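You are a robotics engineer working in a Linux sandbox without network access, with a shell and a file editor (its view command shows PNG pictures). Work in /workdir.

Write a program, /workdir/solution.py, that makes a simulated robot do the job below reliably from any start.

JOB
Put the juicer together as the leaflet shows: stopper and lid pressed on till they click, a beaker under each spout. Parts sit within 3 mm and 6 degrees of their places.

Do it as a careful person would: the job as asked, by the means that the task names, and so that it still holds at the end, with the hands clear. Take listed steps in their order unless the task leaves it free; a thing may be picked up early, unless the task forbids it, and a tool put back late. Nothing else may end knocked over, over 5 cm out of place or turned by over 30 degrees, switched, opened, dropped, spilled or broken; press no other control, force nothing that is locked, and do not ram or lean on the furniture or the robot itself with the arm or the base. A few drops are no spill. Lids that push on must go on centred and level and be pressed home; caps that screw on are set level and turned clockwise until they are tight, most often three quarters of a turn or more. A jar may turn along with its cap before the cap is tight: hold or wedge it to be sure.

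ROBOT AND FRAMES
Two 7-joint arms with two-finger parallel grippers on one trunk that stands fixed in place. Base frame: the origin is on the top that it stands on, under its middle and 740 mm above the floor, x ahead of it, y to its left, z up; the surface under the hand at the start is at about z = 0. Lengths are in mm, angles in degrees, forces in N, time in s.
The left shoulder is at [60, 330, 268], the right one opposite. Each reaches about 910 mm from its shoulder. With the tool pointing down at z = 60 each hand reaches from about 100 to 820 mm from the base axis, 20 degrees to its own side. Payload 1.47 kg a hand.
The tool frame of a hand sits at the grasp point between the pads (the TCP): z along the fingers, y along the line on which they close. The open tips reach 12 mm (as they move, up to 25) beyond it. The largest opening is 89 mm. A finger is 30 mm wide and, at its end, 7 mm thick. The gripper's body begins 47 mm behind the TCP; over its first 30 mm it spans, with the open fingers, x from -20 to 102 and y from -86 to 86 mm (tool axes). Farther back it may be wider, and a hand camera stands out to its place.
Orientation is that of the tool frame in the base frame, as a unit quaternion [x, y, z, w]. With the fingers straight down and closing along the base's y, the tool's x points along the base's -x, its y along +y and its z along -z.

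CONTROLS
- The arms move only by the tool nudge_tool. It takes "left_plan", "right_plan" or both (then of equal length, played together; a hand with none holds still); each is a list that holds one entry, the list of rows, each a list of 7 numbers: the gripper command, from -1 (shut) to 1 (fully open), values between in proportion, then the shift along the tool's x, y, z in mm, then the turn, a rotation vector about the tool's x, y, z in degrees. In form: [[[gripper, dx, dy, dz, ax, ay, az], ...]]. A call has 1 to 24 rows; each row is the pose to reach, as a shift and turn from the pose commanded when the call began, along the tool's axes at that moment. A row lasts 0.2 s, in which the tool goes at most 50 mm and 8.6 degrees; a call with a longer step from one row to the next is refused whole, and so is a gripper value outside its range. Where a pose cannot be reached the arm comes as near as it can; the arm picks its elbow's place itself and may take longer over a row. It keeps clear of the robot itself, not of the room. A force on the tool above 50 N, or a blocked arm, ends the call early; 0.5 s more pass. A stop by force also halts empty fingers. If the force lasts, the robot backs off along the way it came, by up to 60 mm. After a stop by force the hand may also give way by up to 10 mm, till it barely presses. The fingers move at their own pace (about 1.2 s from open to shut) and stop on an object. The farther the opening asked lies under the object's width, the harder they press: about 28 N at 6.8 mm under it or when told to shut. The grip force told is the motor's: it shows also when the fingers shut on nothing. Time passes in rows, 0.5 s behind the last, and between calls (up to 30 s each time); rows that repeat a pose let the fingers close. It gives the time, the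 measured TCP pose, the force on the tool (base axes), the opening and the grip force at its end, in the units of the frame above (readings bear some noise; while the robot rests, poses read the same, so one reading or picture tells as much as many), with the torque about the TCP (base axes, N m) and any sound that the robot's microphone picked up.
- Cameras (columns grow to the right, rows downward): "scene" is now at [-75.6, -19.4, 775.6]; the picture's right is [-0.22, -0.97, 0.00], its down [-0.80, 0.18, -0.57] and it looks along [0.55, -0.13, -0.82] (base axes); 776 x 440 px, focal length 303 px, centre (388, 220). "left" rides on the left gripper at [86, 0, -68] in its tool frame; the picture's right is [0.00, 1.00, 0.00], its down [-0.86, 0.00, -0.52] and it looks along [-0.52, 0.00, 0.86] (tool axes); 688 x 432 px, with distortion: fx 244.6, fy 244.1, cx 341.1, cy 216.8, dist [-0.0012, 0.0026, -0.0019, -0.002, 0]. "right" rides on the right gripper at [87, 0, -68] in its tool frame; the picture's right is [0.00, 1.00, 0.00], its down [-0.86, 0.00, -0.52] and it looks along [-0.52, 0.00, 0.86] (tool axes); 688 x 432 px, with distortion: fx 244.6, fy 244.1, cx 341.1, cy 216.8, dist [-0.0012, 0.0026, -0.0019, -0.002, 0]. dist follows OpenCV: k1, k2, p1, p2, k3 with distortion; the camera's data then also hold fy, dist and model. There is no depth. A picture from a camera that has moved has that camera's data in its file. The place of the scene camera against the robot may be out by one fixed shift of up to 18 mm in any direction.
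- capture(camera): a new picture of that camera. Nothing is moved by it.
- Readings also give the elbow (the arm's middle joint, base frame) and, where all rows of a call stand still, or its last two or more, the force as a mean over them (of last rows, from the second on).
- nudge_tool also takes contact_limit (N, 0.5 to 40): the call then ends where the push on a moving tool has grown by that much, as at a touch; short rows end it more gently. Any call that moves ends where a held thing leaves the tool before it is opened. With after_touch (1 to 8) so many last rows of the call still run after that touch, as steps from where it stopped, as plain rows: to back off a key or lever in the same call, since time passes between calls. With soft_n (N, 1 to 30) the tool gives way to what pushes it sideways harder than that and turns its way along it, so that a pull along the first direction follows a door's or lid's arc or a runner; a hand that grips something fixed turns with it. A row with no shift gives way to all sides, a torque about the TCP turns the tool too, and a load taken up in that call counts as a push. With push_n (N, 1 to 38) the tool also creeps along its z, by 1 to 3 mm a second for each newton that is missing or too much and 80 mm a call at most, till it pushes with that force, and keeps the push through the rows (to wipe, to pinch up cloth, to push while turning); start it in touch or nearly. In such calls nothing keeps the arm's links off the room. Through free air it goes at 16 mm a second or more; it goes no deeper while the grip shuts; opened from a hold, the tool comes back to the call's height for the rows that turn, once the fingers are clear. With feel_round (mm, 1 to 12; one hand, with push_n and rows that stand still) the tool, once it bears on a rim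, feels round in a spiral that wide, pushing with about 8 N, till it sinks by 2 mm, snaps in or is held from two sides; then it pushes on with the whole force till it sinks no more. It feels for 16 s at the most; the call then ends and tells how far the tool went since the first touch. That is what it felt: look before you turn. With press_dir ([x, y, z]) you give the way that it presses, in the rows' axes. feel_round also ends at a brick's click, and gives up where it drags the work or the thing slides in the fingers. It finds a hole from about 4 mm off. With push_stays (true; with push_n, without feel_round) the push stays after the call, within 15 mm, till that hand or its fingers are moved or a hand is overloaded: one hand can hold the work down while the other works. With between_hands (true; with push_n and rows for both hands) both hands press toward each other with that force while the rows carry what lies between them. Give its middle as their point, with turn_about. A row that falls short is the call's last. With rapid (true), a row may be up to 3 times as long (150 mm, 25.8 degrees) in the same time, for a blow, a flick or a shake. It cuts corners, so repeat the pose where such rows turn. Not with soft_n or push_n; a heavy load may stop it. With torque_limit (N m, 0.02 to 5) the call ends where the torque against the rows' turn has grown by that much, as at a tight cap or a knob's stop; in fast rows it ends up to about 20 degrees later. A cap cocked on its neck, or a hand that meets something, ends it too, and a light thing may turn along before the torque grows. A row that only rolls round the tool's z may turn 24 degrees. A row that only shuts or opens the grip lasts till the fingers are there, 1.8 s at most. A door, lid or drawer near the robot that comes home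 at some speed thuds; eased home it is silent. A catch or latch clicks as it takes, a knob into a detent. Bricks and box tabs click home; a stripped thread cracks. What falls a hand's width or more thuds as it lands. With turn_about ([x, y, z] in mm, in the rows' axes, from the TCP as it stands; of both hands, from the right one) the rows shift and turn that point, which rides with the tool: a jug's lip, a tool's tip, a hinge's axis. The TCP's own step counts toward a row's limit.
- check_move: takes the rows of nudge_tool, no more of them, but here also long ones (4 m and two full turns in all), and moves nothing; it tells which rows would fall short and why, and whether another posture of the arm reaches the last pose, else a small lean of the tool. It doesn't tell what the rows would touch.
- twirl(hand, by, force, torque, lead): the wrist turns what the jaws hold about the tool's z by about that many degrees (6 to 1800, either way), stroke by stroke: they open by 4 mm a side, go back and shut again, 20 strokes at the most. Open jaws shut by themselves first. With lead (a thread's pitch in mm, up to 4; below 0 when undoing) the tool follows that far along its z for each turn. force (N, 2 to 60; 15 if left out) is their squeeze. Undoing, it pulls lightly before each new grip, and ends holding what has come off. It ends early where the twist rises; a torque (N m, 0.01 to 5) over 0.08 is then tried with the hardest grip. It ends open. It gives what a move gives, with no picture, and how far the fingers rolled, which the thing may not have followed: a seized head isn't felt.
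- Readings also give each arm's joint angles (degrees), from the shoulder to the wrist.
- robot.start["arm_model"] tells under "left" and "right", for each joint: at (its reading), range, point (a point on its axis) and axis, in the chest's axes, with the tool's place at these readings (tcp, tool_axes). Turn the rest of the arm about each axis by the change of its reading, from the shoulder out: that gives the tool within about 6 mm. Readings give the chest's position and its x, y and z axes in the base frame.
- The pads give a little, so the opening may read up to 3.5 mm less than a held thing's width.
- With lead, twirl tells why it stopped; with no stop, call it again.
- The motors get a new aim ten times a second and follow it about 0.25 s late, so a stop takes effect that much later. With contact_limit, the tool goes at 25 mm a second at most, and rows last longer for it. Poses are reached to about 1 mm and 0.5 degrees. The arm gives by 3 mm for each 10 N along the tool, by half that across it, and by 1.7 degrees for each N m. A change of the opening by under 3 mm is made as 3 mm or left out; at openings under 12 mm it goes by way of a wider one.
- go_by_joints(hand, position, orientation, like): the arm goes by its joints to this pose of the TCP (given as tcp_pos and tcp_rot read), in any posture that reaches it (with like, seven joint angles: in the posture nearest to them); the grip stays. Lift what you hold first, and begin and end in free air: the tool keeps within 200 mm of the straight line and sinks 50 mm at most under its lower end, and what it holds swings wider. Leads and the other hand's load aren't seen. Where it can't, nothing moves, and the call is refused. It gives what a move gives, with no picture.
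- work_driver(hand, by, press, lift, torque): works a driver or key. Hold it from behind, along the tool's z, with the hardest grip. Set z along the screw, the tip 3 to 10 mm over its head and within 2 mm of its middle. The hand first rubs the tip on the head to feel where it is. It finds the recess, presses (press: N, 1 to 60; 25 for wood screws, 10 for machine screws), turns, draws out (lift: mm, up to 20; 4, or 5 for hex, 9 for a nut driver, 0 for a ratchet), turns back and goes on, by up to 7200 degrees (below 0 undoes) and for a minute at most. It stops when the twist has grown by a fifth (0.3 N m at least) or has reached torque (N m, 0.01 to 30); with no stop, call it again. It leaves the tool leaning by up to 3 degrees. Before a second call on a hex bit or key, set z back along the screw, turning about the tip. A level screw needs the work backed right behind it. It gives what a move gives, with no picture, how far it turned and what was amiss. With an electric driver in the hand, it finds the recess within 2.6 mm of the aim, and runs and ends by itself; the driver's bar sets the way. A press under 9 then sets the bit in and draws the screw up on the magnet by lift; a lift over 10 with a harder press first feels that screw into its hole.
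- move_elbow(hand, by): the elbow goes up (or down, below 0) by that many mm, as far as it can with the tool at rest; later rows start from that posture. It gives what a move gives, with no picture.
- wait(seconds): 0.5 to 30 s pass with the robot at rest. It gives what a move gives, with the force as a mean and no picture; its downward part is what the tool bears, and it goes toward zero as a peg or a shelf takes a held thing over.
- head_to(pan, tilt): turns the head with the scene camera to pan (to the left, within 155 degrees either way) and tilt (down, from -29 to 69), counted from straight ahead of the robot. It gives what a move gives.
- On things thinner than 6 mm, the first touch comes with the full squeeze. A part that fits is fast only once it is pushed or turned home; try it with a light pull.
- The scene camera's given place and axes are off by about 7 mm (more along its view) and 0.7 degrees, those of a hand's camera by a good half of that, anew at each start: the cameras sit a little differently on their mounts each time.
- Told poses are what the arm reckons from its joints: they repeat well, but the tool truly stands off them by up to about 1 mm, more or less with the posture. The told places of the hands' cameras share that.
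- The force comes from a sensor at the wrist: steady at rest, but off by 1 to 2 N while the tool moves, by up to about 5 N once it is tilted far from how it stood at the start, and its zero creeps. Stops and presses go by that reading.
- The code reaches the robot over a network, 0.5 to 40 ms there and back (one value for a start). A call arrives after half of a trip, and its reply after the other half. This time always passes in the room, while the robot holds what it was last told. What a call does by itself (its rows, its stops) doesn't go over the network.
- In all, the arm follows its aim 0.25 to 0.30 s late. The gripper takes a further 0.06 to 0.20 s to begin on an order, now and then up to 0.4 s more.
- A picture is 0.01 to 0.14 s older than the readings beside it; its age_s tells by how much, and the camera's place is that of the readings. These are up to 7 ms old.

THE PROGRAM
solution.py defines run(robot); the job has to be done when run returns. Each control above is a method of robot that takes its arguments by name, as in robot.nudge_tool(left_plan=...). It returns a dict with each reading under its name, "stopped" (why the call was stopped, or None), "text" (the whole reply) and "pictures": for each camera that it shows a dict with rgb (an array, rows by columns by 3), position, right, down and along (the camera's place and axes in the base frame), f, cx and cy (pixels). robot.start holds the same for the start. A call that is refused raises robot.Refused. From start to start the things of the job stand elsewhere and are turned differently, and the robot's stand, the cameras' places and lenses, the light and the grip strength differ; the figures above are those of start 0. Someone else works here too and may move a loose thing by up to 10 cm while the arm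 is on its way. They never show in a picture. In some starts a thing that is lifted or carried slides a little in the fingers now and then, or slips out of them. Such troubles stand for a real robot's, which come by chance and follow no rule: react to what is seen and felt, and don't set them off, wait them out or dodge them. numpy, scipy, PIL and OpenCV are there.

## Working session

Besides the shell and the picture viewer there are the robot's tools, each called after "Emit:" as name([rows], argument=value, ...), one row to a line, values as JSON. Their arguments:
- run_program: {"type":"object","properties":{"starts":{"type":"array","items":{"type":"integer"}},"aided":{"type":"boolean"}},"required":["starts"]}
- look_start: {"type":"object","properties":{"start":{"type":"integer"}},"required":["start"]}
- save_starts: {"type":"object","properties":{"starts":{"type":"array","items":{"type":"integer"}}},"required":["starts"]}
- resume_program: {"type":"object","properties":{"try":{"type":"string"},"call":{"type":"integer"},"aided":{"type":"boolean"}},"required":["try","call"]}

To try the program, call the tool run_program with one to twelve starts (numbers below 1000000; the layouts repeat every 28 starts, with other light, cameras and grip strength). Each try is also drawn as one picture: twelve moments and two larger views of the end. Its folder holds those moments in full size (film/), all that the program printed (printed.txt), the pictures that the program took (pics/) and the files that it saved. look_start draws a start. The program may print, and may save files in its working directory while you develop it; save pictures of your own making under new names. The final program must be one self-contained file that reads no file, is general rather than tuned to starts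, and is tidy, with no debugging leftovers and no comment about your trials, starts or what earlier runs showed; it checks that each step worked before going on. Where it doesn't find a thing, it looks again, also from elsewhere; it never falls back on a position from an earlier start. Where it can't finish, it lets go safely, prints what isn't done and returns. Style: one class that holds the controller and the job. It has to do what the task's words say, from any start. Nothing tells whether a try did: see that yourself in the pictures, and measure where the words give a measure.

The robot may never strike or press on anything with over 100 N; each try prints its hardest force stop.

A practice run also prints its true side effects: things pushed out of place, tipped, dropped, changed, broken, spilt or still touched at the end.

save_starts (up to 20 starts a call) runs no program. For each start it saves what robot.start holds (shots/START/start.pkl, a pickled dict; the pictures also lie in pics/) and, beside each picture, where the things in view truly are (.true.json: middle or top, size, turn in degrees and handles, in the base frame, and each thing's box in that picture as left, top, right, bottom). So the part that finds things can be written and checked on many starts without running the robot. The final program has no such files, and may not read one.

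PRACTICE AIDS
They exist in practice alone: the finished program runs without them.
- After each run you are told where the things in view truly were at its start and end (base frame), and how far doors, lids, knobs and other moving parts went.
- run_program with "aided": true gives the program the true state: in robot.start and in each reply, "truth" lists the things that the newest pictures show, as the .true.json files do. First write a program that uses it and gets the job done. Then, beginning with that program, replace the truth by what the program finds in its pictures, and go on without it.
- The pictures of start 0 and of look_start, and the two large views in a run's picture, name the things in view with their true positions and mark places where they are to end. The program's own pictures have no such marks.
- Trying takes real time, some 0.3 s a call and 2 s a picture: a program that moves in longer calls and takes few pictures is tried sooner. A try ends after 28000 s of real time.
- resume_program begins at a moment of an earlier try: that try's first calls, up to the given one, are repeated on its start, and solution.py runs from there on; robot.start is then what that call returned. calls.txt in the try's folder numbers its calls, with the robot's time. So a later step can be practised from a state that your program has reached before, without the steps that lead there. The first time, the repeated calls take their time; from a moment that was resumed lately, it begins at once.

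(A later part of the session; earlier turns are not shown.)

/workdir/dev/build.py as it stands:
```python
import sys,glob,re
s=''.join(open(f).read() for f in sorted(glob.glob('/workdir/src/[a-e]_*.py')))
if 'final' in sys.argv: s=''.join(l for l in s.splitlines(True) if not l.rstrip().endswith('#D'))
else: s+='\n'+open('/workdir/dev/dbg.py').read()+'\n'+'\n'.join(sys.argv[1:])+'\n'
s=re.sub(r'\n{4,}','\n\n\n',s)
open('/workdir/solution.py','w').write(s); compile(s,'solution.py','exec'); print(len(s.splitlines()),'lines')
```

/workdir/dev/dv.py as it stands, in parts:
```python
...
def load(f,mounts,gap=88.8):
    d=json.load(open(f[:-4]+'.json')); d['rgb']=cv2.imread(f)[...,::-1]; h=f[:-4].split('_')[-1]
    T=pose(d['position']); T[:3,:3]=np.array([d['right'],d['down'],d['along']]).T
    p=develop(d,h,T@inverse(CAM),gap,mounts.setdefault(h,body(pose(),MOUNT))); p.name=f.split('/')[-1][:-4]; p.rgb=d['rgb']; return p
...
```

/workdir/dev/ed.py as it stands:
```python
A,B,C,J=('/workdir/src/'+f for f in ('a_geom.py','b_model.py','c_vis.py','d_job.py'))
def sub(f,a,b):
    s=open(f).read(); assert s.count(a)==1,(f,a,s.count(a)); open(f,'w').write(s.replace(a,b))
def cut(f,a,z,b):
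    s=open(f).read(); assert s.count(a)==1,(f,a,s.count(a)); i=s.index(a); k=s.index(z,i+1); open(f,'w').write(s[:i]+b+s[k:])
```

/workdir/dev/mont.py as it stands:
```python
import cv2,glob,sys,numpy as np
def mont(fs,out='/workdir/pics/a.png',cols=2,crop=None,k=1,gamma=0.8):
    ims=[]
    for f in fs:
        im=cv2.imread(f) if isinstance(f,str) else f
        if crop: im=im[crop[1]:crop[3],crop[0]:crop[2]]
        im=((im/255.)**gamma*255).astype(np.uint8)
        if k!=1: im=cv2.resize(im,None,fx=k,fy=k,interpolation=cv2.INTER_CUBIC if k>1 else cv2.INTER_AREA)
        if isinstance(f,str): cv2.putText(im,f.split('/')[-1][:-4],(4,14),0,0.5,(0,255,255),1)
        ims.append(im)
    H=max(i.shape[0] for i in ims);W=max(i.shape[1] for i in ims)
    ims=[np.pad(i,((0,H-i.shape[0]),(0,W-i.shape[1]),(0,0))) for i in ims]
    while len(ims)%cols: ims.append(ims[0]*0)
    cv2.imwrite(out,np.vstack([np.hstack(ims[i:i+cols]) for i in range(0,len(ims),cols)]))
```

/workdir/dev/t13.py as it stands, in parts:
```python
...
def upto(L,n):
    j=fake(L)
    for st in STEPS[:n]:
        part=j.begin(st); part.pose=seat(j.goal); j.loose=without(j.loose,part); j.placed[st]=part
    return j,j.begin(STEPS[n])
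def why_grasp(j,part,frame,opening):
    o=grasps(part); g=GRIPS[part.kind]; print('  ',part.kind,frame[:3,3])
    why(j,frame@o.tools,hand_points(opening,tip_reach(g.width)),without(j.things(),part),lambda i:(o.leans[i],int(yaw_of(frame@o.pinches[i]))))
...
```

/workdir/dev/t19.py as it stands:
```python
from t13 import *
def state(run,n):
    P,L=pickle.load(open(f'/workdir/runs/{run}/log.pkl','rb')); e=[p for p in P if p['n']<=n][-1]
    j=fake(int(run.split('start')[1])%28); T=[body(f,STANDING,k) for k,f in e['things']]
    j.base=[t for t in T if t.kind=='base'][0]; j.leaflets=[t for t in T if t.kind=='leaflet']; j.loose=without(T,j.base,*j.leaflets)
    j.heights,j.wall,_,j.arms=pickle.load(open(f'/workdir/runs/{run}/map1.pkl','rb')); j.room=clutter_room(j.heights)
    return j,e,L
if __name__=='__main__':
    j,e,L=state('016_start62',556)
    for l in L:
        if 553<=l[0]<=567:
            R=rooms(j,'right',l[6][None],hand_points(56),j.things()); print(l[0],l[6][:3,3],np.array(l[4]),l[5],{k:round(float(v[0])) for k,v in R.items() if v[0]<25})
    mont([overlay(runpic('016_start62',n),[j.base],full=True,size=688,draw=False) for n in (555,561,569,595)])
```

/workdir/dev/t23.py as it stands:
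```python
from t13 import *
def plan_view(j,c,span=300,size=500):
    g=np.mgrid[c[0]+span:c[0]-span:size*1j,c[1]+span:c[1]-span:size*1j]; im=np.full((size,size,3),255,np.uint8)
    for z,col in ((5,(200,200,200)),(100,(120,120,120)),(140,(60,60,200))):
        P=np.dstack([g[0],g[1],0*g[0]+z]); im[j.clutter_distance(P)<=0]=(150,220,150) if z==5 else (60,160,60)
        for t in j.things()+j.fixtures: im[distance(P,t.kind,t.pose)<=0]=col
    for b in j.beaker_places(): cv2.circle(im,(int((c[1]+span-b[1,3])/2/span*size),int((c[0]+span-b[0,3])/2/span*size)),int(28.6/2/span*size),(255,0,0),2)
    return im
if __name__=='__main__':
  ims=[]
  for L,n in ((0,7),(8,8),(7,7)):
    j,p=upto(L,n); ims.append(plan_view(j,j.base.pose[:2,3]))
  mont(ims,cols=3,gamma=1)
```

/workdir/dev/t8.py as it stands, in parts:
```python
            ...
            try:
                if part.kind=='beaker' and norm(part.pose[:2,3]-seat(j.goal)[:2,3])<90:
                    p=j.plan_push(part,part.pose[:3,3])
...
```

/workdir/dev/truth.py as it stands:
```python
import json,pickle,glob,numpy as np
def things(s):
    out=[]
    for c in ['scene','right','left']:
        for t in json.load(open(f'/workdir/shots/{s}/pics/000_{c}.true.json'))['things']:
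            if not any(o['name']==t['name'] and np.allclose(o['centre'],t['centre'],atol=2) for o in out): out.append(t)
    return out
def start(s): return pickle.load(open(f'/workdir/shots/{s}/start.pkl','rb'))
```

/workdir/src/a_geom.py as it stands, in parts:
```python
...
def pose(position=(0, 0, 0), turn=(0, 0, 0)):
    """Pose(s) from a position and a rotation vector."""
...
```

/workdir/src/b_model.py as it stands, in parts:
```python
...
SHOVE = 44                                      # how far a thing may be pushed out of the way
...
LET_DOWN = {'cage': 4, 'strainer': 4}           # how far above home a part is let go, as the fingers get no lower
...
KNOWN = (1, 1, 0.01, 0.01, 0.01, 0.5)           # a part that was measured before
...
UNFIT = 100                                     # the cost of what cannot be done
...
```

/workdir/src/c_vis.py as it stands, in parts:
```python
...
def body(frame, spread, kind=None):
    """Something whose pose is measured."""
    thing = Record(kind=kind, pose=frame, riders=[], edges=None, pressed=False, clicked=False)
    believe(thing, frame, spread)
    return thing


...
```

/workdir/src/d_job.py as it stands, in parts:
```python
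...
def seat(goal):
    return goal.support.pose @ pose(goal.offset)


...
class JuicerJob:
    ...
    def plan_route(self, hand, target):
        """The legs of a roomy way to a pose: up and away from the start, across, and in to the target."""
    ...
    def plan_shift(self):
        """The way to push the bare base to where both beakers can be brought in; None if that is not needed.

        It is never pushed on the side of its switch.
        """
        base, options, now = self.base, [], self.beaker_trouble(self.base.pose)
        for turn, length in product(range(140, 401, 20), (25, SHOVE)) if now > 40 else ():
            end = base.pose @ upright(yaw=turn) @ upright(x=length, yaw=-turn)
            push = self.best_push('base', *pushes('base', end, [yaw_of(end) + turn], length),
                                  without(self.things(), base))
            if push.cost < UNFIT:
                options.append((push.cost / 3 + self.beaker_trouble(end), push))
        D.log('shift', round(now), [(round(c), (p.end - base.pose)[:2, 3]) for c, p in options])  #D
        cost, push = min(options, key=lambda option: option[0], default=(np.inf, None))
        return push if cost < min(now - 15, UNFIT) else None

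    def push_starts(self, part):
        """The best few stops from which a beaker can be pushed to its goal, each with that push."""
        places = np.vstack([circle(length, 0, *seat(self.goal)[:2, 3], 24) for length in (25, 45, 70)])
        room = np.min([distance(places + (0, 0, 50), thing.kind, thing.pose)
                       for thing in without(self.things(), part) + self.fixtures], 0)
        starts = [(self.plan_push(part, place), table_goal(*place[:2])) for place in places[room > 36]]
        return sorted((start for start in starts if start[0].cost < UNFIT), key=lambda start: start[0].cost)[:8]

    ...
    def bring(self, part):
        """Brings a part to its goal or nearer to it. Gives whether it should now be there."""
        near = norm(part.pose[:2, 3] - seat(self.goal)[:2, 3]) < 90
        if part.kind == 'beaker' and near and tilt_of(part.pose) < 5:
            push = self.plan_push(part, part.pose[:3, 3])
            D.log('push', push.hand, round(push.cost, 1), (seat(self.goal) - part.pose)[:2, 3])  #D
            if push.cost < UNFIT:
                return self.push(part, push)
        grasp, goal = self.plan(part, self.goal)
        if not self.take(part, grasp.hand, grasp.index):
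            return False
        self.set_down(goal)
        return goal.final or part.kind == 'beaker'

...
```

View /workdir/pics/a.png

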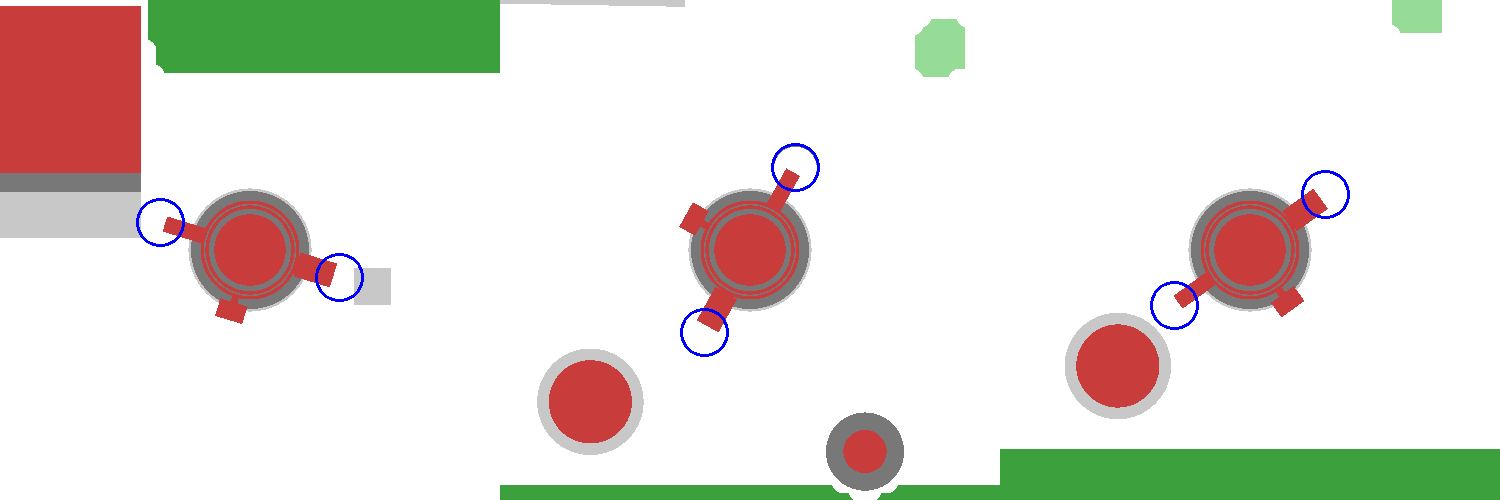

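```bash
cd /workdir && sed -i 's/j.beaker_places()/beaker_places(j.base.pose)/' dev/t23.py && PYTHONPATH=dev python3 - <<'E'
from ed import *
sub(J,"(25, SHOVE)) if now > 40 else ()","(25, SHOVE)) if now > 18 else ()")
sub(J,"cost < min(now - 15, UNFIT) else None","cost < min(now - 8, UNFIT) else None")
sub(J,"for length in (25, 45, 70)])","for length in (25, 45, 70, 110)])")
sub(J,"seat(self.goal)[:2, 3]) < 90\n","seat(self.goal)[:2, 3]) < 120\n")
E
cd dev; export OMP_NUM_THREADS=1; (python3 t8.py -v 27 | grep "shift\|^[0-9]\|starts" | cut -c1-400) & (python3 t8.py -v 8 | grep "^[0-9]\|starts" | cut -c1-300); wait; cat > t24.py <<'E'
from t23 import *
j2,p2=upto(25,8); why_grasp(j2,p2,p2.pose,74)
j,p=upto(12,6); why_grasp(j,p,p.pose,68)
E
python3 t24.py | cut -c1-190
```

```text
         push starts [(25, 124), (27, 212), (34, 7), (36, 21)]
8 R T107 SHIFTr3[43.  8.] bowl:r0/0 stop:r5/0 cage:r8/0 stra:l14/0 auge:l12/-30 lid:r2/0 push:l7/-30 beak:l14/-30 beak:l8/-30>PUSHr24 26s
       shift 24 [(114, array([ 19., -16.])), (126, array([ 34., -28.])), (116, array([24., -8.])), (136, array([ 42., -14.])), (118, array([25.,  0.])), (139, array([44.,  1.])), (117, array([23.,  9.])), (135, array([41., 16.])), (114, array([19., 16.])), (126, array([33., 29.])), (8, array([-19.,  16.])), (7, array([-34.,  28.]))]
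         push starts [(12, 210), (13, 22), (14, 5), (16, 0), (26, 99), (34, 17), (50, 12)]
         push starts [(12, 210), (13, 22), (14, 5), (16, 0), (26, 99), (34, 17), (50, 12)]
         push starts [(12, 210), (13, 22), (14, 5), (16, 0), (26, 99), (34, 17), (50, 12)]
27 R T24 SHIFTr13[-34.  28.] bowl:r0/0 stop:r8/-15 cage:r7/0 stra:r7/0 auge:r0/0 lid:r0/0 push:r1/0 beak:r6/-30 beak:r0/0>r0/0>r0/0> 34s
   beaker [467. 441.   0.]
     right (75, -149) {'a.lid45': 6, 'a.pusher41': 4}
     right (-75, 30) {'h.tab': -5, 'a.lid45': 6, 'a.pusher41': 4}
     left (15, -149) {'h.clut': 9, 'a.leaflet393': 7, 'a.tab': 9}
     left (-15, 30) {'h.clut': 9, 'a.leaflet393': 7, 'a.tab': 9}
   pusher [206. 384.   0.]
     right (30, -35) {'h.clut': 7, 'h.beaker308': 11, 'h.ocol': 8, 'h.oarm': 3}
     right (45, -19) {'h.clut': 1, 'h.beaker308': 0, 'h.oarm': 11}
     left (-30, 160) {'h.clut': 1, 'h.beaker308': -2}
     left (30, -50) {'h.beaker308': 11, 'a.beaker308': -2}
```

```bash
cd /workdir/dev; sed -i 's/\[:2,3\])<90:/[:2,3])<120:/' t8.py; cat > t25.py <<'E'
from t19 import *
import dv
class D2:
    log=staticmethod(lambda *a: None)
    def route(h,c,legs): print('   route',h,round(c,1),legs and [(len(l.joints),round(float(l.room.min())),int(l.tools[-1][2,3])) for l in legs],end=' ')
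dv.D=D2
run=sys.argv[1]; P,L=pickle.load(open(f'/workdir/runs/{run}/log.pkl','rb'))
i=0;k=0
while i<len(L)-1:
    if L[i+1][2] and not L[i][2] and L[i][1]==L[i+1][1] and L[i][0]>40:
        m=i+1
        while m+1<len(L) and L[m+1][2] and L[m+1][0]==L[m][0]+1 and L[m+1][1]==L[m][1]: m+=1
        nxt=[p for p in P if p['n']>=L[m][0]]
        if nxt:
            j,e,_=state(run,nxt[0]['n']); h=L[i][1]
            j.reading=dict(j.reading); j.reading[h+'_joint angles']=L[i][4]; j.reading[h+'_tcp_pos']=L[i][6][:3,3]; j.reading[h+'_tcp_rot']=Rotation.from_matrix(L[i][6][:3,:3]).as_quat(); j.reading[h+'_finger_gap']=e['gap'] if e['hand']==h else 40
            if e['held'] and e['hand']==h: j.held=Record(part=body(pose(),KNOWN,e['held'][0]),hand=h,place=e['held'][1])
            t0=time.time(); print(L[i][0],e['held'] and e['held'][0],L[i][6][:3,3],L[m][6][:3,3],end='')
            try: j.plan_route(h,L[m][6])
            except RuntimeError as x: print(x,end='')
            print(f'{time.time()-t0:.1f}s')
        i=m
    else: i+=1
E
OMP_NUM_THREADS=1 python3 t25.py 016_start62 | sed 's/  */ /g' | cut -c1-170
```

```text
41 bowl [ 243. -143. 156.] [279. 130. 282.] route left 4.0 [(7, 34, 206), (47, 54, 332), (8, 18, 282)] 0.3s
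53 None [279. 129. 282.] [250. 740. 420.] route left 4.3 [(9, 54, 311), (102, 54, 419), (2, 74, 419)] 0.4s
71 stopper [ 410. -107. 128.] [290. 195. 235.] route right 4.1 [(9, 34, 177), (52, 54, 285), (8, 22, 235)] 0.3s
97 None [286. 194. 227.] [296. 276. 177.] route right 2.5 [(8, 26, 276), (24, 52, 227), (7, 40, 177)] 0.2s
112 cage [296. 277. 176.] [208. 84. 289.] route right 5.6 [(14, 36, 316), (49, 60, 428), (22, 14, 288)] 0.5s
125 None [209. 86. 289.] [458. 110. 189.] route right 2.2 [(10, 95, 319), (55, 60, 188), (2, 60, 188)] 0.5s
140 strainer [459. 111. 189.] [210. 92. 314.] route right 3.6 [(24, 36, 328), (25, 54, 363), (9, 22, 313)] 0.3s
152 None [210. 92. 314.] [ 249. -740. 420.] route right 3.8 [(2, 93, 314), (108, 60, 420), (2, 70, 420)] 0.5s
168 auger [235. 432. 193.] [228. 134. 330.] route left 6.6 [(29, 36, 372), (70, 54, 380), (9, 20, 330)] 0.7s
182 None [227. 134. 331.] [ 488. -217. 198.] route left 3.5 [(2, 54, 330), (95, 54, 198), (2, 60, 198)] 0.6s
196 lid [ 488. -218. 197.] [242. 115. 345.] route left 4.2 [(6, 35, 247), (76, 54, 395), (9, 32, 345)] 0.6s
205 lid [244. 118. 347.] [243. 117. 346.] route left 1.6 [(9, 34, 397), (3, 54, 395), (9, 32, 345)] 0.2s
215 lid [243. 117. 346.] [242. 115. 345.] route left 1.6 [(9, 33, 395), (3, 54, 395), (9, 33, 345)] 0.2s
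227 lid [241. 114. 346.] [241. 115. 344.] route left 1.6 [(9, 33, 395), (2, 54, 394), (9, 32, 344)] 0.2s
239 lid [241. 115. 345.] [241. 115. 345.] route left 1.6 [(9, 33, 394), (2, 54, 394), (9, 32, 344)] 0.2s
251 lid [241. 115. 345.] [242. 115. 344.] route left 1.5 [(9, 33, 394), (2, 54, 394), (9, 33, 344)] 0.2s
263 lid [241. 115. 345.] [ 300. -106. 196.] route left 3.5 [(9, 33, 394), (43, 54, 336), (19, 36, 196)] 0.4s
276 None [ 300. -106. 199.] [250. -80. 250.] route left 1.4 [(2, 60, 198), (42, 60, 249), (2, 60, 249)] 0.3s
296 lid [ 301. -107. 198.] [243. 114. 346.] route left 3.3 [(19, 36, 337), (31, 50, 395), (9, 33, 345)] 0.4s
310 lid [241. 112. 347.] [241. 113. 346.] route left 1.4 [(7, 33, 376), (2, 54, 376), (7, 32, 346)] 0.2s
320 lid [241. 114. 345.] [242. 113. 345.] route left 1.5 [(7, 31, 375), (2, 54, 375), (7, 31, 345)] 0.2s
332 lid [241. 113. 346.] [242. 113. 345.] route left 1.4 [(7, 32, 375), (2, 54, 375), (7, 32, 345)] 0.2s
344 lid [241. 114. 346.] [241. 114. 346.] route left 1.4 [(7, 32, 375), (2, 54, 375), (7, 32, 346)] 0.2s
356 lid [242. 114. 347.] [242. 112. 346.] route left 1.4 [(7, 32, 376), (2, 54, 376), (7, 32, 346)] 0.2s
368 lid [242. 114. 346.] [ 300. -108. 197.] route left 3.4 [(9, 33, 396), (38, 55, 337), (20, 36, 197)] 0.4s
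381 None [ 300. -108. 200.] [250. -80. 250.] route left 0.5 [(2, 60, 199), (15, 60, 250), (2, 60, 250)] 0.2s
396 None [ 298. -110. 198.] [250. -83. 250.] route left 0.5 [(2, 60, 197), (15, 60, 250), (2, 60, 250)] 0.2s
416 lid [240. -92. 198.] [245. 114. 345.] route left 3.7 [(27, 36, 378), (37, 56, 395), (9, 32, 345)] 0.4s
429 None [244. 113. 352.] [222. 134. 325.] route left 3.1 [(2, 44, 352), (22, 44, 374), (10, 20, 324)] 0.2s
438 None [221. 134. 324.] [404. 333. 174.] route left 4.8 [(20, 20, 434), (57, 49, 173), (2, 49, 173)] 0.4s
452 pusher [402. 332. 174.] [247. 108. 392.] route left 5.4 [(36, 36, 433), (44, 57, 442), (10, 17, 392)] 0.4s
464 None [245. 107. 393.] [473. 453. 188.] route left 3.8 [(8, 65, 422), (73, 55, 237), (9, 29, 187)] 0.5s
480 beaker [472. 453. 188.] [336. 262. 188.] route left 5.6 [(35, 36, 448), (48, 30, 188), (2, 30, 188)] 0.5s
493 None [308. 213. 190.] [348. 184. 250.] route left 3.9 [(2, 32, 189), (26, 32, 279), (12, 23, 249)] 0.3s
515 beaker [336. 259. 188.] [338. 260. 187.] route left 1.5 [(2, 29, 188), (6, 29, 187), (2, 31, 187)] 0.3s
528 None [308. 213. 189.] [348. 184. 250.] route left 4.2 [(11, 29, 218), (27, 52, 279), (12, 23, 249)] 0.3s
552 beaker [ 176. -242. 188.] [125. 33. 188.] route right 128.6 [(13, 36, 218), (73, 20, 218), (12, 2, 188)] 0.6s
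560 beaker [124. 33. 188.] [122. 32. 188.] route right 22.0 [(2, 1, 187), (2, 1, 187), (2, 3, 187)] 0.3s
568 beaker [125. 33. 189.] [123. 32. 188.] route right 21.9 [(2, 2, 189), (2, 2, 188), (2, 3, 188)] 0.3s
578 beaker [125. 33. 188.] [124. 33. 187.] route right 20.9 [(2, 1, 188), (2, 1, 187), (2, 2, 187)] 0.4s
590 None [133. 52. 189.] [164. 14. 250.] route right 15.0 [(24, 27, 329), (72, 51, 390), (24, 19, 250)] 0.6s
613 beaker [123. 35. 188.] [155. 9. 188.] route right 268.8 [(2, 5, 188), (64, 3, 328), (25, 7, 188)] 0.7s
625 None [155. 9. 190.] [176. -28. 251.] route right 3.4 [(15, 27, 219), (30, 54, 250), (2, 60, 250)] 0.3s
652 None [166. -42. 146.] [165. 14. 250.] route right 3.4 [(2, 52, 146), (33, 52, 280), (12, 19, 250)] 0.2s
```

```bash
cd /workdir
python3 dev/build.py "MAXFAIL=7" && python3 -m pyflakes solution.py 2>&1 | head
```

```text
1983 lines
python3.13: No module named pyflakes
```

Emit:
run_program(starts=[56,64,78,83,62,63,59,60,85,89,94,96], aided=true)

```text
start 56: the program ran to its end; ended at 873 s after 474 calls; force stops 0; side effects: none; picture: runs/018_start56/film.png
truly, at the start (base frame, mm): juicer base middle [522.0, -141.0, 99.0], turned 73.0 degrees; juicer bowl middle [226.0, -372.0, 31.0], turned 111.0 degrees; wiper cage middle [278.0, 41.0, 36.0], turned 115.0 degrees; strainer middle [456.0, 32.0, 43.0], turned -160.0 degrees; auger middle [265.0, 278.0, 49.0], turned -114.0 degrees; pusher middle [419.0, 176.0, 39.0], turned -171.0 degrees; beaker middle [415.0, 293.0, 50.0], turned -172.0 degrees; beaker middle [246.0, -569.0, 50.0], turned 116.0 degrees; spout stopper middle [370.0, -198.0, 13.0], turned 141.0 degrees; juicer lid middle [487.0, -452.0, 58.0], turned 139.0 degrees; stopper holder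 middle [483.0, -290.0, 8.0], turned -90.0 degrees; empty carrot pouch middle [293.0, 370.0, 60.0], turned 0.0 degrees; empty kale pouch middle [428.0, 370.0, 60.0], turned 0.0 degrees; leaflet middle [642.0, 200.0, 133.0], turned -90.0 degrees; empty kale pouch middle [293.0, 455.0, 60.0], turned 0.0 degrees; empty carrot pouch middle [428.0, 455.0, 60.0], turned 0.0 degrees
truly, at the end (base frame, mm): juicer base middle [522.0, -156.0, 99.0], turned 72.0 degrees; juicer bowl middle [521.0, -153.0, 149.0], turned 72.0 degrees; wiper cage middle [526.0, -159.0, 159.0], turned -108.0 degrees; strainer middle [525.0, -160.0, 166.0], turned 76.0 degrees; auger middle [527.0, -158.0, 172.0], turned -42.0 degrees; pusher middle [552.0, -165.0, 268.0], turned -54.0 degrees; beaker middle [561.0, -51.0, 50.0], turned 24.0 degrees; beaker middle [493.0, -265.0, 50.0], turned 173.0 degrees; spout stopper middle [555.0, -75.0, 161.0], turned -88.0 degrees; juicer lid middle [522.0, -156.0, 232.0], turned 72.0 degrees; small croquette middle [223.0, -792.0, 17.0], turned -90.0 degrees; blue bridge middle [240.0, 695.0, 5.0], turned -90.0 degrees; short divider middle [329.0, -860.0, 27.0], turned -90.0 degrees; chicken bite middle [223.0, -861.0, 20.0], turned -90.0 degrees; small croquette middle [143.0, -792.0, 17.0], turned -90.0 degrees; filling stand middle [357.0, 695.0, 71.0], turned -90.0 degrees
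bowl: the hand met something while pushing the holder
The juicer is put together.

start 64: the simulator could not run this start; take another

start 78: the program ran to its end; ended at 710 s after 403 calls; force stops 0; side effects: none; picture: runs/018_start78/film.png
truly, at the start (base frame, mm): juicer base middle [508.0, -367.0, 99.0], turned -93.0 degrees; juicer bowl middle [193.0, -521.0, 31.0], turned 95.0 degrees; wiper cage middle [308.0, -150.0, 36.0], turned -95.0 degrees; strainer middle [456.0, -130.0, 43.0], turned 100.0 degrees; auger middle [201.0, 93.0, 49.0], turned 172.0 degrees; pusher middle [334.0, 79.0, 39.0], turned -48.0 degrees; beaker middle [450.0, 22.0, 50.0], turned -92.0 degrees; beaker middle [348.0, -543.0, 50.0], turned -43.0 degrees; spout stopper middle [497.0, -220.0, 13.0], turned -138.0 degrees; juicer lid middle [599.0, -609.0, 58.0], turned 77.0 degrees; leaflet middle [637.0, -5.0, 133.0], turned -92.0 degrees; empty kale pouch middle [428.0, 170.0, 60.0], turned 0.0 degrees; stopper holder middle [483.0, -490.0, 8.0], turned -90.0 degrees; empty carrot pouch middle [293.0, 170.0, 60.0], turned 0.0 degrees; empty carrot pouch middle [428.0, 255.0, 60.0], turned 0.0 degrees; empty kale pouch middle [293.0, 255.0, 60.0], turned 0.0 degrees
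truly, at the end (base frame, mm): juicer base middle [508.0, -367.0, 99.0], turned -93.0 degrees; juicer bowl middle [511.0, -370.0, 149.0], turned -93.0 degrees; wiper cage middle [503.0, -367.0, 159.0], turned 87.0 degrees; strainer middle [504.0, -368.0, 166.0], turned 52.0 degrees; auger middle [504.0, -368.0, 172.0], turned 77.0 degrees; pusher middle [477.0, -365.0, 268.0], turned -112.0 degrees; beaker middle [510.0, -256.0, 50.0], turned -140.0 degrees; beaker middle [498.0, -480.0, 50.0], turned 44.0 degrees; spout stopper middle [498.0, -454.0, 161.0], turned -172.0 degrees; juicer lid middle [509.0, -367.0, 232.0], turned -94.0 degrees
The juicer is put together.

start 83: the program ran to its end; ended at 853 s after 462 calls; force stops 0; side effects: none; picture: runs/018_start83/film.png
truly, at the start (base frame, mm): juicer base middle [562.0, -255.0, 99.0], turned -179.0 degrees; juicer bowl middle [259.0, -455.0, 31.0], turned 93.0 degrees; wiper cage middle [211.0, -80.0, 36.0], turned -98.0 degrees; strainer middle [413.0, -63.0, 43.0], turned -12.0 degrees; auger middle [299.0, 163.0, 49.0], turned -56.0 degrees; pusher middle [402.0, 143.0, 39.0], turned -133.0 degrees; beaker middle [492.0, 166.0, 50.0], turned -161.0 degrees; beaker middle [285.0, -636.0, 50.0], turned 155.0 degrees; spout stopper middle [240.0, -244.0, 13.0], turned -11.0 degrees; juicer lid middle [470.0, -534.0, 58.0], turned -16.0 degrees; leaflet middle [642.0, 100.0, 133.0], turned -90.0 degrees; empty kale pouch middle [428.0, 270.0, 60.0], turned 0.0 degrees; empty carrot pouch middle [293.0, 270.0, 60.0], turned 0.0 degrees; empty carrot pouch middle [428.0, 355.0, 60.0], turned 0.0 degrees; empty kale pouch middle [293.0, 355.0, 60.0], turned 0.0 degrees
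truly, at the end (base frame, mm): juicer base middle [535.0, -236.0, 99.0], turned -177.0 degrees; juicer bowl middle [534.0, -239.0, 149.0], turned -178.0 degrees; wiper cage middle [535.0, -231.0, 159.0], turned 3.0 degrees; strainer middle [534.0, -230.0, 166.0], turned 155.0 degrees; auger middle [535.0, -231.0, 172.0], turned 126.0 degrees; pusher middle [534.0, -205.0, 268.0], turned 154.0 degrees; beaker middle [424.0, -236.0, 50.0], turned 156.0 degrees; spout stopper middle [449.0, -234.0, 161.0], turned -54.0 degrees; juicer lid middle [536.0, -237.0, 232.0], turned -178.0 degrees; small croquette middle [223.0, -892.0, 17.0], turned -90.0 degrees; blue bridge middle [240.0, 595.0, 5.0], turned -90.0 degrees; filling stand middle [357.0, 595.0, 71.0], turned -90.0 degrees; small croquette middle [143.0, -892.0, 17.0], turned -90.0 degrees
The juicer is put together.

start 62: the program ran to its end; ended at 778 s after 442 calls; force stops 0; side effects: none; picture: runs/018_start62/film.png
truly, at the start (base frame, mm): juicer base middle [220.0, 137.0, 99.0], turned 42.0 degrees; juicer bowl middle [208.0, -94.0, 31.0], turned -2.0 degrees; wiper cage middle [272.0, 320.0, 36.0], turned -90.0 degrees; strainer middle [460.0, 154.0, 43.0], turned -78.0 degrees; auger middle [233.0, 435.0, 49.0], turned 89.0 degrees; pusher middle [406.0, 336.0, 39.0], turned 51.0 degrees; beaker middle [478.0, 456.0, 50.0], turned -77.0 degrees; beaker middle [172.0, -245.0, 50.0], turned 129.0 degrees; spout stopper middle [411.0, -108.0, 13.0], turned -168.0 degrees; juicer lid middle [455.0, -219.0, 58.0], turned 88.0 degrees; empty kale pouch middle [428.0, 570.0, 60.0], turned 0.0 degrees; leaflet middle [638.0, 411.0, 133.0], turned -89.0 degrees;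 empty carrot pouch middle [293.0, 570.0, 60.0], turned 0.0 degrees; empty carrot pouch middle [428.0, 655.0, 60.0], turned 0.0 degrees; empty kale pouch middle [293.0, 655.0, 60.0], turned 0.0 degrees; stopper holder middle [483.0, -90.0, 8.0], turned -90.0 degrees
truly, at the end (base frame, mm): juicer base middle [220.0, 137.0, 99.0], turned 42.0 degrees; juicer bowl middle [221.0, 141.0, 149.0], turned 42.0 degrees; pusher middle [241.0, 114.0, 268.0], turned -41.0 degrees; beaker middle [307.0, 209.0, 50.0], turned 109.0 degrees; beaker middle [140.0, 59.0, 50.0], turned 40.0 degrees; spout stopper middle [289.0, 191.0, 161.0], turned -126.0 degrees; juicer lid middle [220.0, 137.0, 232.0], turned 42.0 degrees; empty kale pouch middle [293.0, 655.0, 60.0], turned 0.0 degrees; rice roll slice middle [223.0, -728.0, 16.0], turned -90.0 degrees; short divider middle [329.0, -660.0, 27.0], turned -90.0 degrees; chicken bite middle [223.0, -661.0, 20.0], turned -90.0 degrees; rice roll slice middle [143.0, -728.0, 16.0], turned -90.0 degrees; long divider middle [377.0, -660.0, 27.0], turned -90.0 degrees; chicken bite middle [143.0, -661.0, 20.0], turned -90.0 degrees; empty carrot pouch middle [428.0, 655.0, 60.0], turned 0.0 degrees; steel food tray middle [183.0, -660.0, 6.0], turned -90.0 degrees
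The juicer is put together.

start 63: the program ran to its end; ended at 1343 s after 699 calls; force stops 2, the hardest at 61 N; side effects: none; picture: runs/018_start63/film.png
truly, at the start (base frame, mm): juicer base middle [195.0, -492.0, 99.0], turned 126.0 degrees; juicer bowl middle [209.0, -785.0, 31.0], turned 120.0 degrees; wiper cage middle [252.0, -293.0, 36.0], turned 162.0 degrees; strainer middle [417.0, -345.0, 43.0], turned 143.0 degrees; auger middle [187.0, -104.0, 49.0], turned -75.0 degrees; pusher middle [375.0, -106.0, 39.0], turned -13.0 degrees; beaker middle [477.0, -146.0, 50.0], turned -162.0 degrees; beaker middle [301.0, -1025.0, 50.0], turned 89.0 degrees; spout stopper middle [452.0, -518.0, 13.0], turned -142.0 degrees; juicer lid middle [467.0, -835.0, 58.0], turned -112.0 degrees; empty carrot pouch middle [293.0, -30.0, 60.0], turned 0.0 degrees; empty kale pouch middle [293.0, 55.0, 60.0], turned 0.0 degrees; empty kale pouch middle [428.0, -30.0, 60.0], turned 0.0 degrees; empty carrot pouch middle [428.0, 55.0, 60.0], turned 0.0 degrees
truly, at the end (base frame, mm): juicer base middle [195.0, -492.0, 99.0], turned 126.0 degrees; juicer bowl middle [192.0, -491.0, 149.0], turned 126.0 degrees; pusher middle [221.0, -474.0, 268.0], turned -84.0 degrees; beaker middle [301.0, -1025.0, 50.0], turned 89.0 degrees; juicer lid middle [195.0, -492.0, 232.0], turned 125.0 degrees; empty kale pouch middle [293.0, 55.0, 60.0], turned 0.0 degrees; empty carrot pouch middle [293.0, -30.0, 60.0], turned 0.0 degrees; empty carrot pouch middle [428.0, 55.0, 60.0], turned 0.0 degrees; empty kale pouch middle [428.0, -30.0, 60.0], turned 0.0 degrees; filling stand middle [357.0, 295.0, 71.0], turned -90.0 degrees; blue bridge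 middle [240.0, 295.0, 5.0], turned -90.0 degrees
beaker: no hand can bring the beaker to its place
beaker: no hand can bring the beaker to its place
A view is left out: the left arm did not get there: None
A view is left out: the left arm did not get there: stopped (left hand): the force on the tool passed its limit at 58 N (the readings are from after the stop); the commanded pose is now the measured one
beaker: no hand can bring the beaker to its place
beaker: no hand can bring the beaker to its place
beaker: no hand can bring the beaker to its place
A view is left out: the left arm did not get there: None
A view is left out: the left arm did not get there: stopped (left hand): the force on the tool passed its limit at 61 N (the readings are from after the stop); the commanded pose is now the measured one
beaker: no hand can bring the beaker to its place
beaker: no hand can bring the beaker to its place
beaker: no hand can bring the beaker to its place
ABORT too many troubles

start 59: the program ran to its end; ended at 721 s after 405 calls; force stops 0; side effects: none; picture: runs/018_start59/film.png
truly, at the start (base frame, mm): juicer base middle [261.0, -169.0, 99.0], turned 34.0 degrees; juicer bowl middle [130.0, -503.0, 31.0], turned 5.0 degrees; wiper cage middle [305.0, 77.0, 36.0], turned 9.0 degrees; strainer middle [460.0, -171.0, 43.0], turned 91.0 degrees; auger middle [8.0, 132.0, 49.0], turned -118.0 degrees; pusher middle [128.0, -4.0, 39.0], turned 6.0 degrees; beaker middle [364.0, 191.0, 50.0], turned -5.0 degrees; beaker middle [411.0, -638.0, 50.0], turned 39.0 degrees; spout stopper middle [369.0, -330.0, 13.0], turned -60.0 degrees; juicer lid middle [568.0, -419.0, 58.0], turned -136.0 degrees; stopper holder middle [433.0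, -340.0, 8.0], turned -90.0 degrees; leaflet middle [602.0, 120.0, 133.0], turned -90.0 degrees; empty kale pouch middle [378.0, 320.0, 60.0], turned 0.0 degrees; empty carrot pouch middle [243.0, 320.0, 60.0], turned 0.0 degrees
truly, at the end (base frame, mm): juicer base middle [261.0, -169.0, 99.0], turned 34.0 degrees; juicer bowl middle [262.0, -166.0, 149.0], turned 33.0 degrees; wiper cage middle [266.0, -174.0, 159.0], turned -95.0 degrees; auger middle [265.0, -173.0, 172.0], turned -9.0 degrees; pusher middle [279.0, -196.0, 268.0], turned 40.0 degrees; beaker middle [358.0, -110.0, 50.0], turned -166.0 degrees; beaker middle [172.0, -235.0, 50.0], turned -22.0 degrees; spout stopper middle [337.0, -126.0, 161.0], turned -42.0 degrees; juicer lid middle [261.0, -170.0, 232.0], turned 34.0 degrees; filling stand middle [307.0, 645.0, 71.0], turned -90.0 degrees; small croquette middle [173.0, -842.0, 17.0], turned -90.0 degrees; short divider middle [279.0, -910.0, 27.0], turned -90.0 degrees; blue bridge middle [190.0, 645.0, 5.0], turned -90.0 degrees; long divider middle [327.0, -910.0, 27.0], turned -90.0 degrees; chicken bite middle [173.0, -911.0, 20.0], turned -90.0 degrees; small croquette middle [93.0, -842.0, 17.0], turned -90.0 degrees
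The juicer is put together.

start 60: the program ran to its end; ended at 1223 s after 702 calls; force stops 0; side effects: none; picture: runs/018_start60/film.png
truly, at the start (base frame, mm): juicer base middle [337.0, -330.0, 99.0], turned -178.0 degrees; juicer bowl middle [217.0, -561.0, 31.0], turned 89.0 degrees; wiper cage middle [145.0, 2.0, 36.0], turned -45.0 degrees; strainer middle [442.0, -28.0, 43.0], turned -149.0 degrees; auger middle [209.0, 184.0, 49.0], turned -141.0 degrees; pusher middle [359.0, 181.0, 39.0], turned 62.0 degrees; beaker middle [475.0, 103.0, 50.0], turned -74.0 degrees; beaker middle [409.0, -688.0, 50.0], turned 131.0 degrees; spout stopper middle [486.0, -281.0, 13.0], turned 110.0 degrees; juicer lid middle [453.0, -528.0, 58.0], turned -89.0 degrees; leaflet middle [638.0, 117.0, 133.0], turned -88.0 degrees; stopper holder middle [483.0, -390.0, 8.0], turned -90.0 degrees; empty kale pouch middle [428.0, 270.0, 60.0], turned 0.0 degrees; empty carrot pouch middle [293.0, 270.0, 60.0], turned 0.0 degrees; empty carrot pouch middle [428.0, 355.0, 60.0], turned 0.0 degrees
truly, at the end (base frame, mm): juicer base middle [337.0, -330.0, 99.0], turned -178.0 degrees; juicer bowl middle [335.0, -333.0, 149.0], turned -179.0 degrees; pusher middle [338.0, -300.0, 268.0], turned -38.0 degrees; beaker middle [224.0, -327.0, 50.0], turned 143.0 degrees; beaker middle [449.0, -321.0, 50.0], turned -49.0 degrees; spout stopper middle [250.0, -327.0, 161.0], turned 76.0 degrees; juicer lid middle [337.0, -331.0, 232.0], turned -179.0 degrees; small croquette middle [223.0, -892.0, 17.0], turned -90.0 degrees; blue bridge middle [240.0, 595.0, 5.0], turned -90.0 degrees; filling stand middle [357.0, 595.0, 71.0], turned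 -90.0 degrees; small croquette middle [143.0, -892.0, 17.0], turned -90.0 degrees
auger: the right arm did not get there: stopped (right hand): the held thing left the tool; the commanded pose is now the measured one
lid: the lid does not go into its place
beaker: the left hand has no free way there
A view is left out: the left hand has no free way there
A view is left out: the left hand has no free way there
A view is left out: the left hand has no free way there
A view is left out: the left hand has no free way there
A view is left out: the left hand has no free way there
A view is left out: the left hand has no free way there
A view is left out: the left hand has no free way there
A view is left out: the left hand has no free way there
A view is left out: the left hand has no free way there
A view is left out: the left hand has no free way there
A view is left out: the left hand has no free way there
A view is left out: the left hand has no free way there
A view is left out: the left hand has no free way there
A view is left out: the left hand has no free way there
A view is left out: the left hand has no free way there
A view is left out: the left hand has no free way there
beaker: no hand can bring the beaker to its place
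A view is left out: the right arm did not get there: stopped (right hand): the arm was blocked (upper arm on something outside); the commanded pose is now the measured one
A view is left out: the right arm did not get there: stopped (right hand): the arm was blocked (upper arm on something outside); the commanded pose is now the measured one
The juicer is put together.

start 85: the program ran to its end; ended at 678 s after 385 calls; force stops 0; side effects: none; picture: runs/018_start85/film.png
truly, at the start (base frame, mm): juicer base middle [411.0, -253.0, 99.0], turned 72.0 degrees; juicer bowl middle [129.0, -498.0, 31.0], turned 7.0 degrees; wiper cage middle [79.0, -151.0, 36.0], turned 29.0 degrees; strainer middle [381.0, -42.0, 43.0], turned 43.0 degrees; auger middle [222.0, 180.0, 49.0], turned 85.0 degrees; pusher middle [356.0, 88.0, 39.0], turned 131.0 degrees; beaker middle [484.0, 140.0, 50.0], turned 101.0 degrees; beaker middle [392.0, -611.0, 50.0], turned -90.0 degrees; spout stopper middle [299.0, -428.0, 13.0], turned -120.0 degrees; juicer lid middle [510.0, -518.0, 58.0], turned -6.0 degrees; stopper holder middle [483.0, -390.0, 8.0], turned -90.0 degrees; leaflet middle [649.0, 89.0, 133.0], turned -91.0 degrees; empty kale pouch middle [428.0, 270.0, 60.0], turned 0.0 degrees; empty carrot pouch middle [293.0, 270.0, 60.0], turned 0.0 degrees
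truly, at the end (base frame, mm): juicer base middle [411.0, -253.0, 99.0], turned 71.0 degrees; juicer bowl middle [409.0, -250.0, 149.0], turned 71.0 degrees; wiper cage middle [416.0, -255.0, 159.0], turned 71.0 degrees; strainer middle [417.0, -256.0, 166.0], turned -7.0 degrees; auger middle [416.0, -254.0, 172.0], turned 156.0 degrees; pusher middle [441.0, -264.0, 268.0], turned -157.0 degrees; beaker middle [451.0, -149.0, 50.0], turned -24.0 degrees; beaker middle [380.0, -360.0, 50.0], turned -19.0 degrees; spout stopper middle [445.0, -173.0, 161.0], turned 11.0 degrees; juicer lid middle [411.0, -253.0, 232.0], turned 71.0 degrees; small croquette middle [223.0, -892.0, 17.0], turned -90.0 degrees; blue bridge middle [240.0, 595.0, 5.0], turned -90.0 degrees; filling stand middle [357.0, 595.0, 71.0], turned -90.0 degrees; small croquette middle [143.0, -892.0, 17.0], turned -90.0 degrees
The juicer is put together.

start 89: the program ran to its end; ended at 1241 s after 658 calls; force stops 0; side effects: none; picture: runs/018_start89/film.png
truly, at the start (base frame, mm): juicer base middle [240.0, 62.0, 99.0], turned 130.0 degrees; juicer bowl middle [231.0, -180.0, 31.0], turned 29.0 degrees; wiper cage middle [238.0, 257.0, 36.0], turned -5.0 degrees; strainer middle [457.0, 142.0, 43.0], turned 22.0 degrees; auger middle [269.0, 412.0, 49.0], turned -68.0 degrees; pusher middle [374.0, 256.0, 39.0], turned -4.0 degrees; beaker middle [464.0, 258.0, 50.0], turned -91.0 degrees; beaker middle [662.0, -52.0, 50.0], turned 26.0 degrees; spout stopper middle [512.0, 9.0, 13.0], turned -26.0 degrees; juicer lid middle [572.0, -319.0, 58.0], turned 123.0 degrees; empty kale pouch middle [428.0, 520.0, 60.0], turned 0.0 degrees; empty carrot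 pouch middle [428.0, 605.0, 60.0], turned 0.0 degrees; empty carrot pouch middle [293.0, 520.0, 60.0], turned 0.0 degrees; empty kale pouch middle [293.0, 605.0, 60.0], turned 0.0 degrees; leaflet middle [640.0, 396.0, 133.0], turned -89.0 degrees; stopper holder middle [483.0, -140.0, 8.0], turned -90.0 degrees
truly, at the end (base frame, mm): juicer base middle [240.0, 62.0, 99.0], turned 130.0 degrees; juicer bowl middle [237.0, 63.0, 149.0], turned 130.0 degrees; pusher middle [264.0, 82.0, 268.0], turned -144.0 degrees; beaker middle [171.0, 150.0, 50.0], turned 32.0 degrees; beaker middle [316.0, -23.0, 50.0], turned 155.0 degrees; spout stopper middle [188.0, 132.0, 161.0], turned -113.0 degrees; juicer lid middle [240.0, 62.0, 232.0], turned 130.0 degrees; short divider middle [329.0, -710.0, 27.0], turned -90.0 degrees; chicken bite middle [223.0, -711.0, 20.0], turned -90.0 degrees; rice roll slice middle [223.0, -778.0, 16.0], turned -90.0 degrees; long divider middle [377.0, -710.0, 27.0], turned -90.0 degrees; chicken bite middle [143.0, -711.0, 20.0], turned -90.0 degrees; small croquette middle [222.0, -642.0, 17.0], turned -90.0 degrees; rice roll slice middle [143.0, -778.0, 16.0], turned -90.0 degrees; steel food tray middle [183.0, -710.0, 6.0], turned -90.0 degrees; divider holder middle [353.0, -710.0, 7.0], turned -90.0 degrees
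beaker: no hand can bring the beaker to its place
beaker: no hand can bring the beaker to its place
beaker: no hand can bring the beaker to its place
beaker: no hand can bring the beaker to its place
beaker: no hand can bring the beaker to its place
beaker: no hand can bring the beaker to its place
beaker: no hand can bring the beaker to its place
beaker: no hand can bring the beaker to its place
ABORT too many troubles

start 94: the program ran to its end; ended at 860 s after 501 calls; force stops 0; side effects: none; picture: runs/018_start94/film.png
truly, at the start (base frame, mm): juicer base middle [233.0, 80.0, 99.0], turned -152.0 degrees; juicer bowl middle [185.0, -159.0, 31.0], turned -178.0 degrees; wiper cage middle [245.0, 291.0, 36.0], turned -46.0 degrees; strainer middle [505.0, 103.0, 43.0], turned -44.0 degrees; auger middle [403.0, 311.0, 49.0], turned 150.0 degrees; pusher middle [282.0, 487.0, 39.0], turned 169.0 degrees; beaker middle [482.0, 436.0, 50.0], turned 24.0 degrees; beaker middle [271.0, -342.0, 50.0], turned 137.0 degrees; spout stopper middle [357.0, -93.0, 13.0], turned -1.0 degrees; juicer lid middle [419.0, -272.0, 58.0], turned -93.0 degrees; empty kale pouch middle [428.0, 570.0, 60.0], turned 0.0 degrees; empty carrot pouch middle [293.0, 570.0, 60.0], turned 0.0 degrees; stopper holder middle [483.0, -90.0, 8.0], turned -90.0 degrees; empty carrot pouch middle [428.0, 655.0, 60.0], turned 0.0 degrees; empty kale pouch middle [293.0, 655.0, 60.0], turned 0.0 degrees; leaflet middle [642.0, 400.0, 133.0], turned -90.0 degrees
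truly, at the end (base frame, mm): juicer base middle [233.0, 80.0, 99.0], turned -152.0 degrees; juicer bowl middle [231.0, 77.0, 149.0], turned -152.0 degrees; pusher middle [217.0, 107.0, 269.0], turned -175.0 degrees; beaker middle [329.0, 138.0, 50.0], turned -68.0 degrees; beaker middle [131.0, 33.0, 50.0], turned 66.0 degrees; spout stopper middle [153.0, 44.0, 161.0], turned 87.0 degrees; juicer lid middle [232.0, 80.0, 233.0], turned -152.0 degrees; empty kale pouch middle [293.0, 655.0, 60.0], turned 0.0 degrees; rice roll slice middle [223.0, -728.0, 16.0], turned -90.0 degrees; short divider middle [329.0, -660.0, 27.0], turned -90.0 degrees; chicken bite middle [223.0, -661.0, 20.0], turned -90.0 degrees; rice roll slice middle [143.0, -728.0, 16.0], turned -90.0 degrees; long divider middle [377.0, -660.0, 27.0], turned -90.0 degrees; chicken bite middle [143.0, -661.0, 20.0], turned -90.0 degrees; empty carrot pouch middle [428.0, 655.0, 60.0], turned 0.0 degrees; steel food tray middle [183.0, -660.0, 6.0], turned -90.0 degrees
pusher: the pusher does not go into its place
The juicer is put together.

start 96: the simulator could not run this start; take another
```

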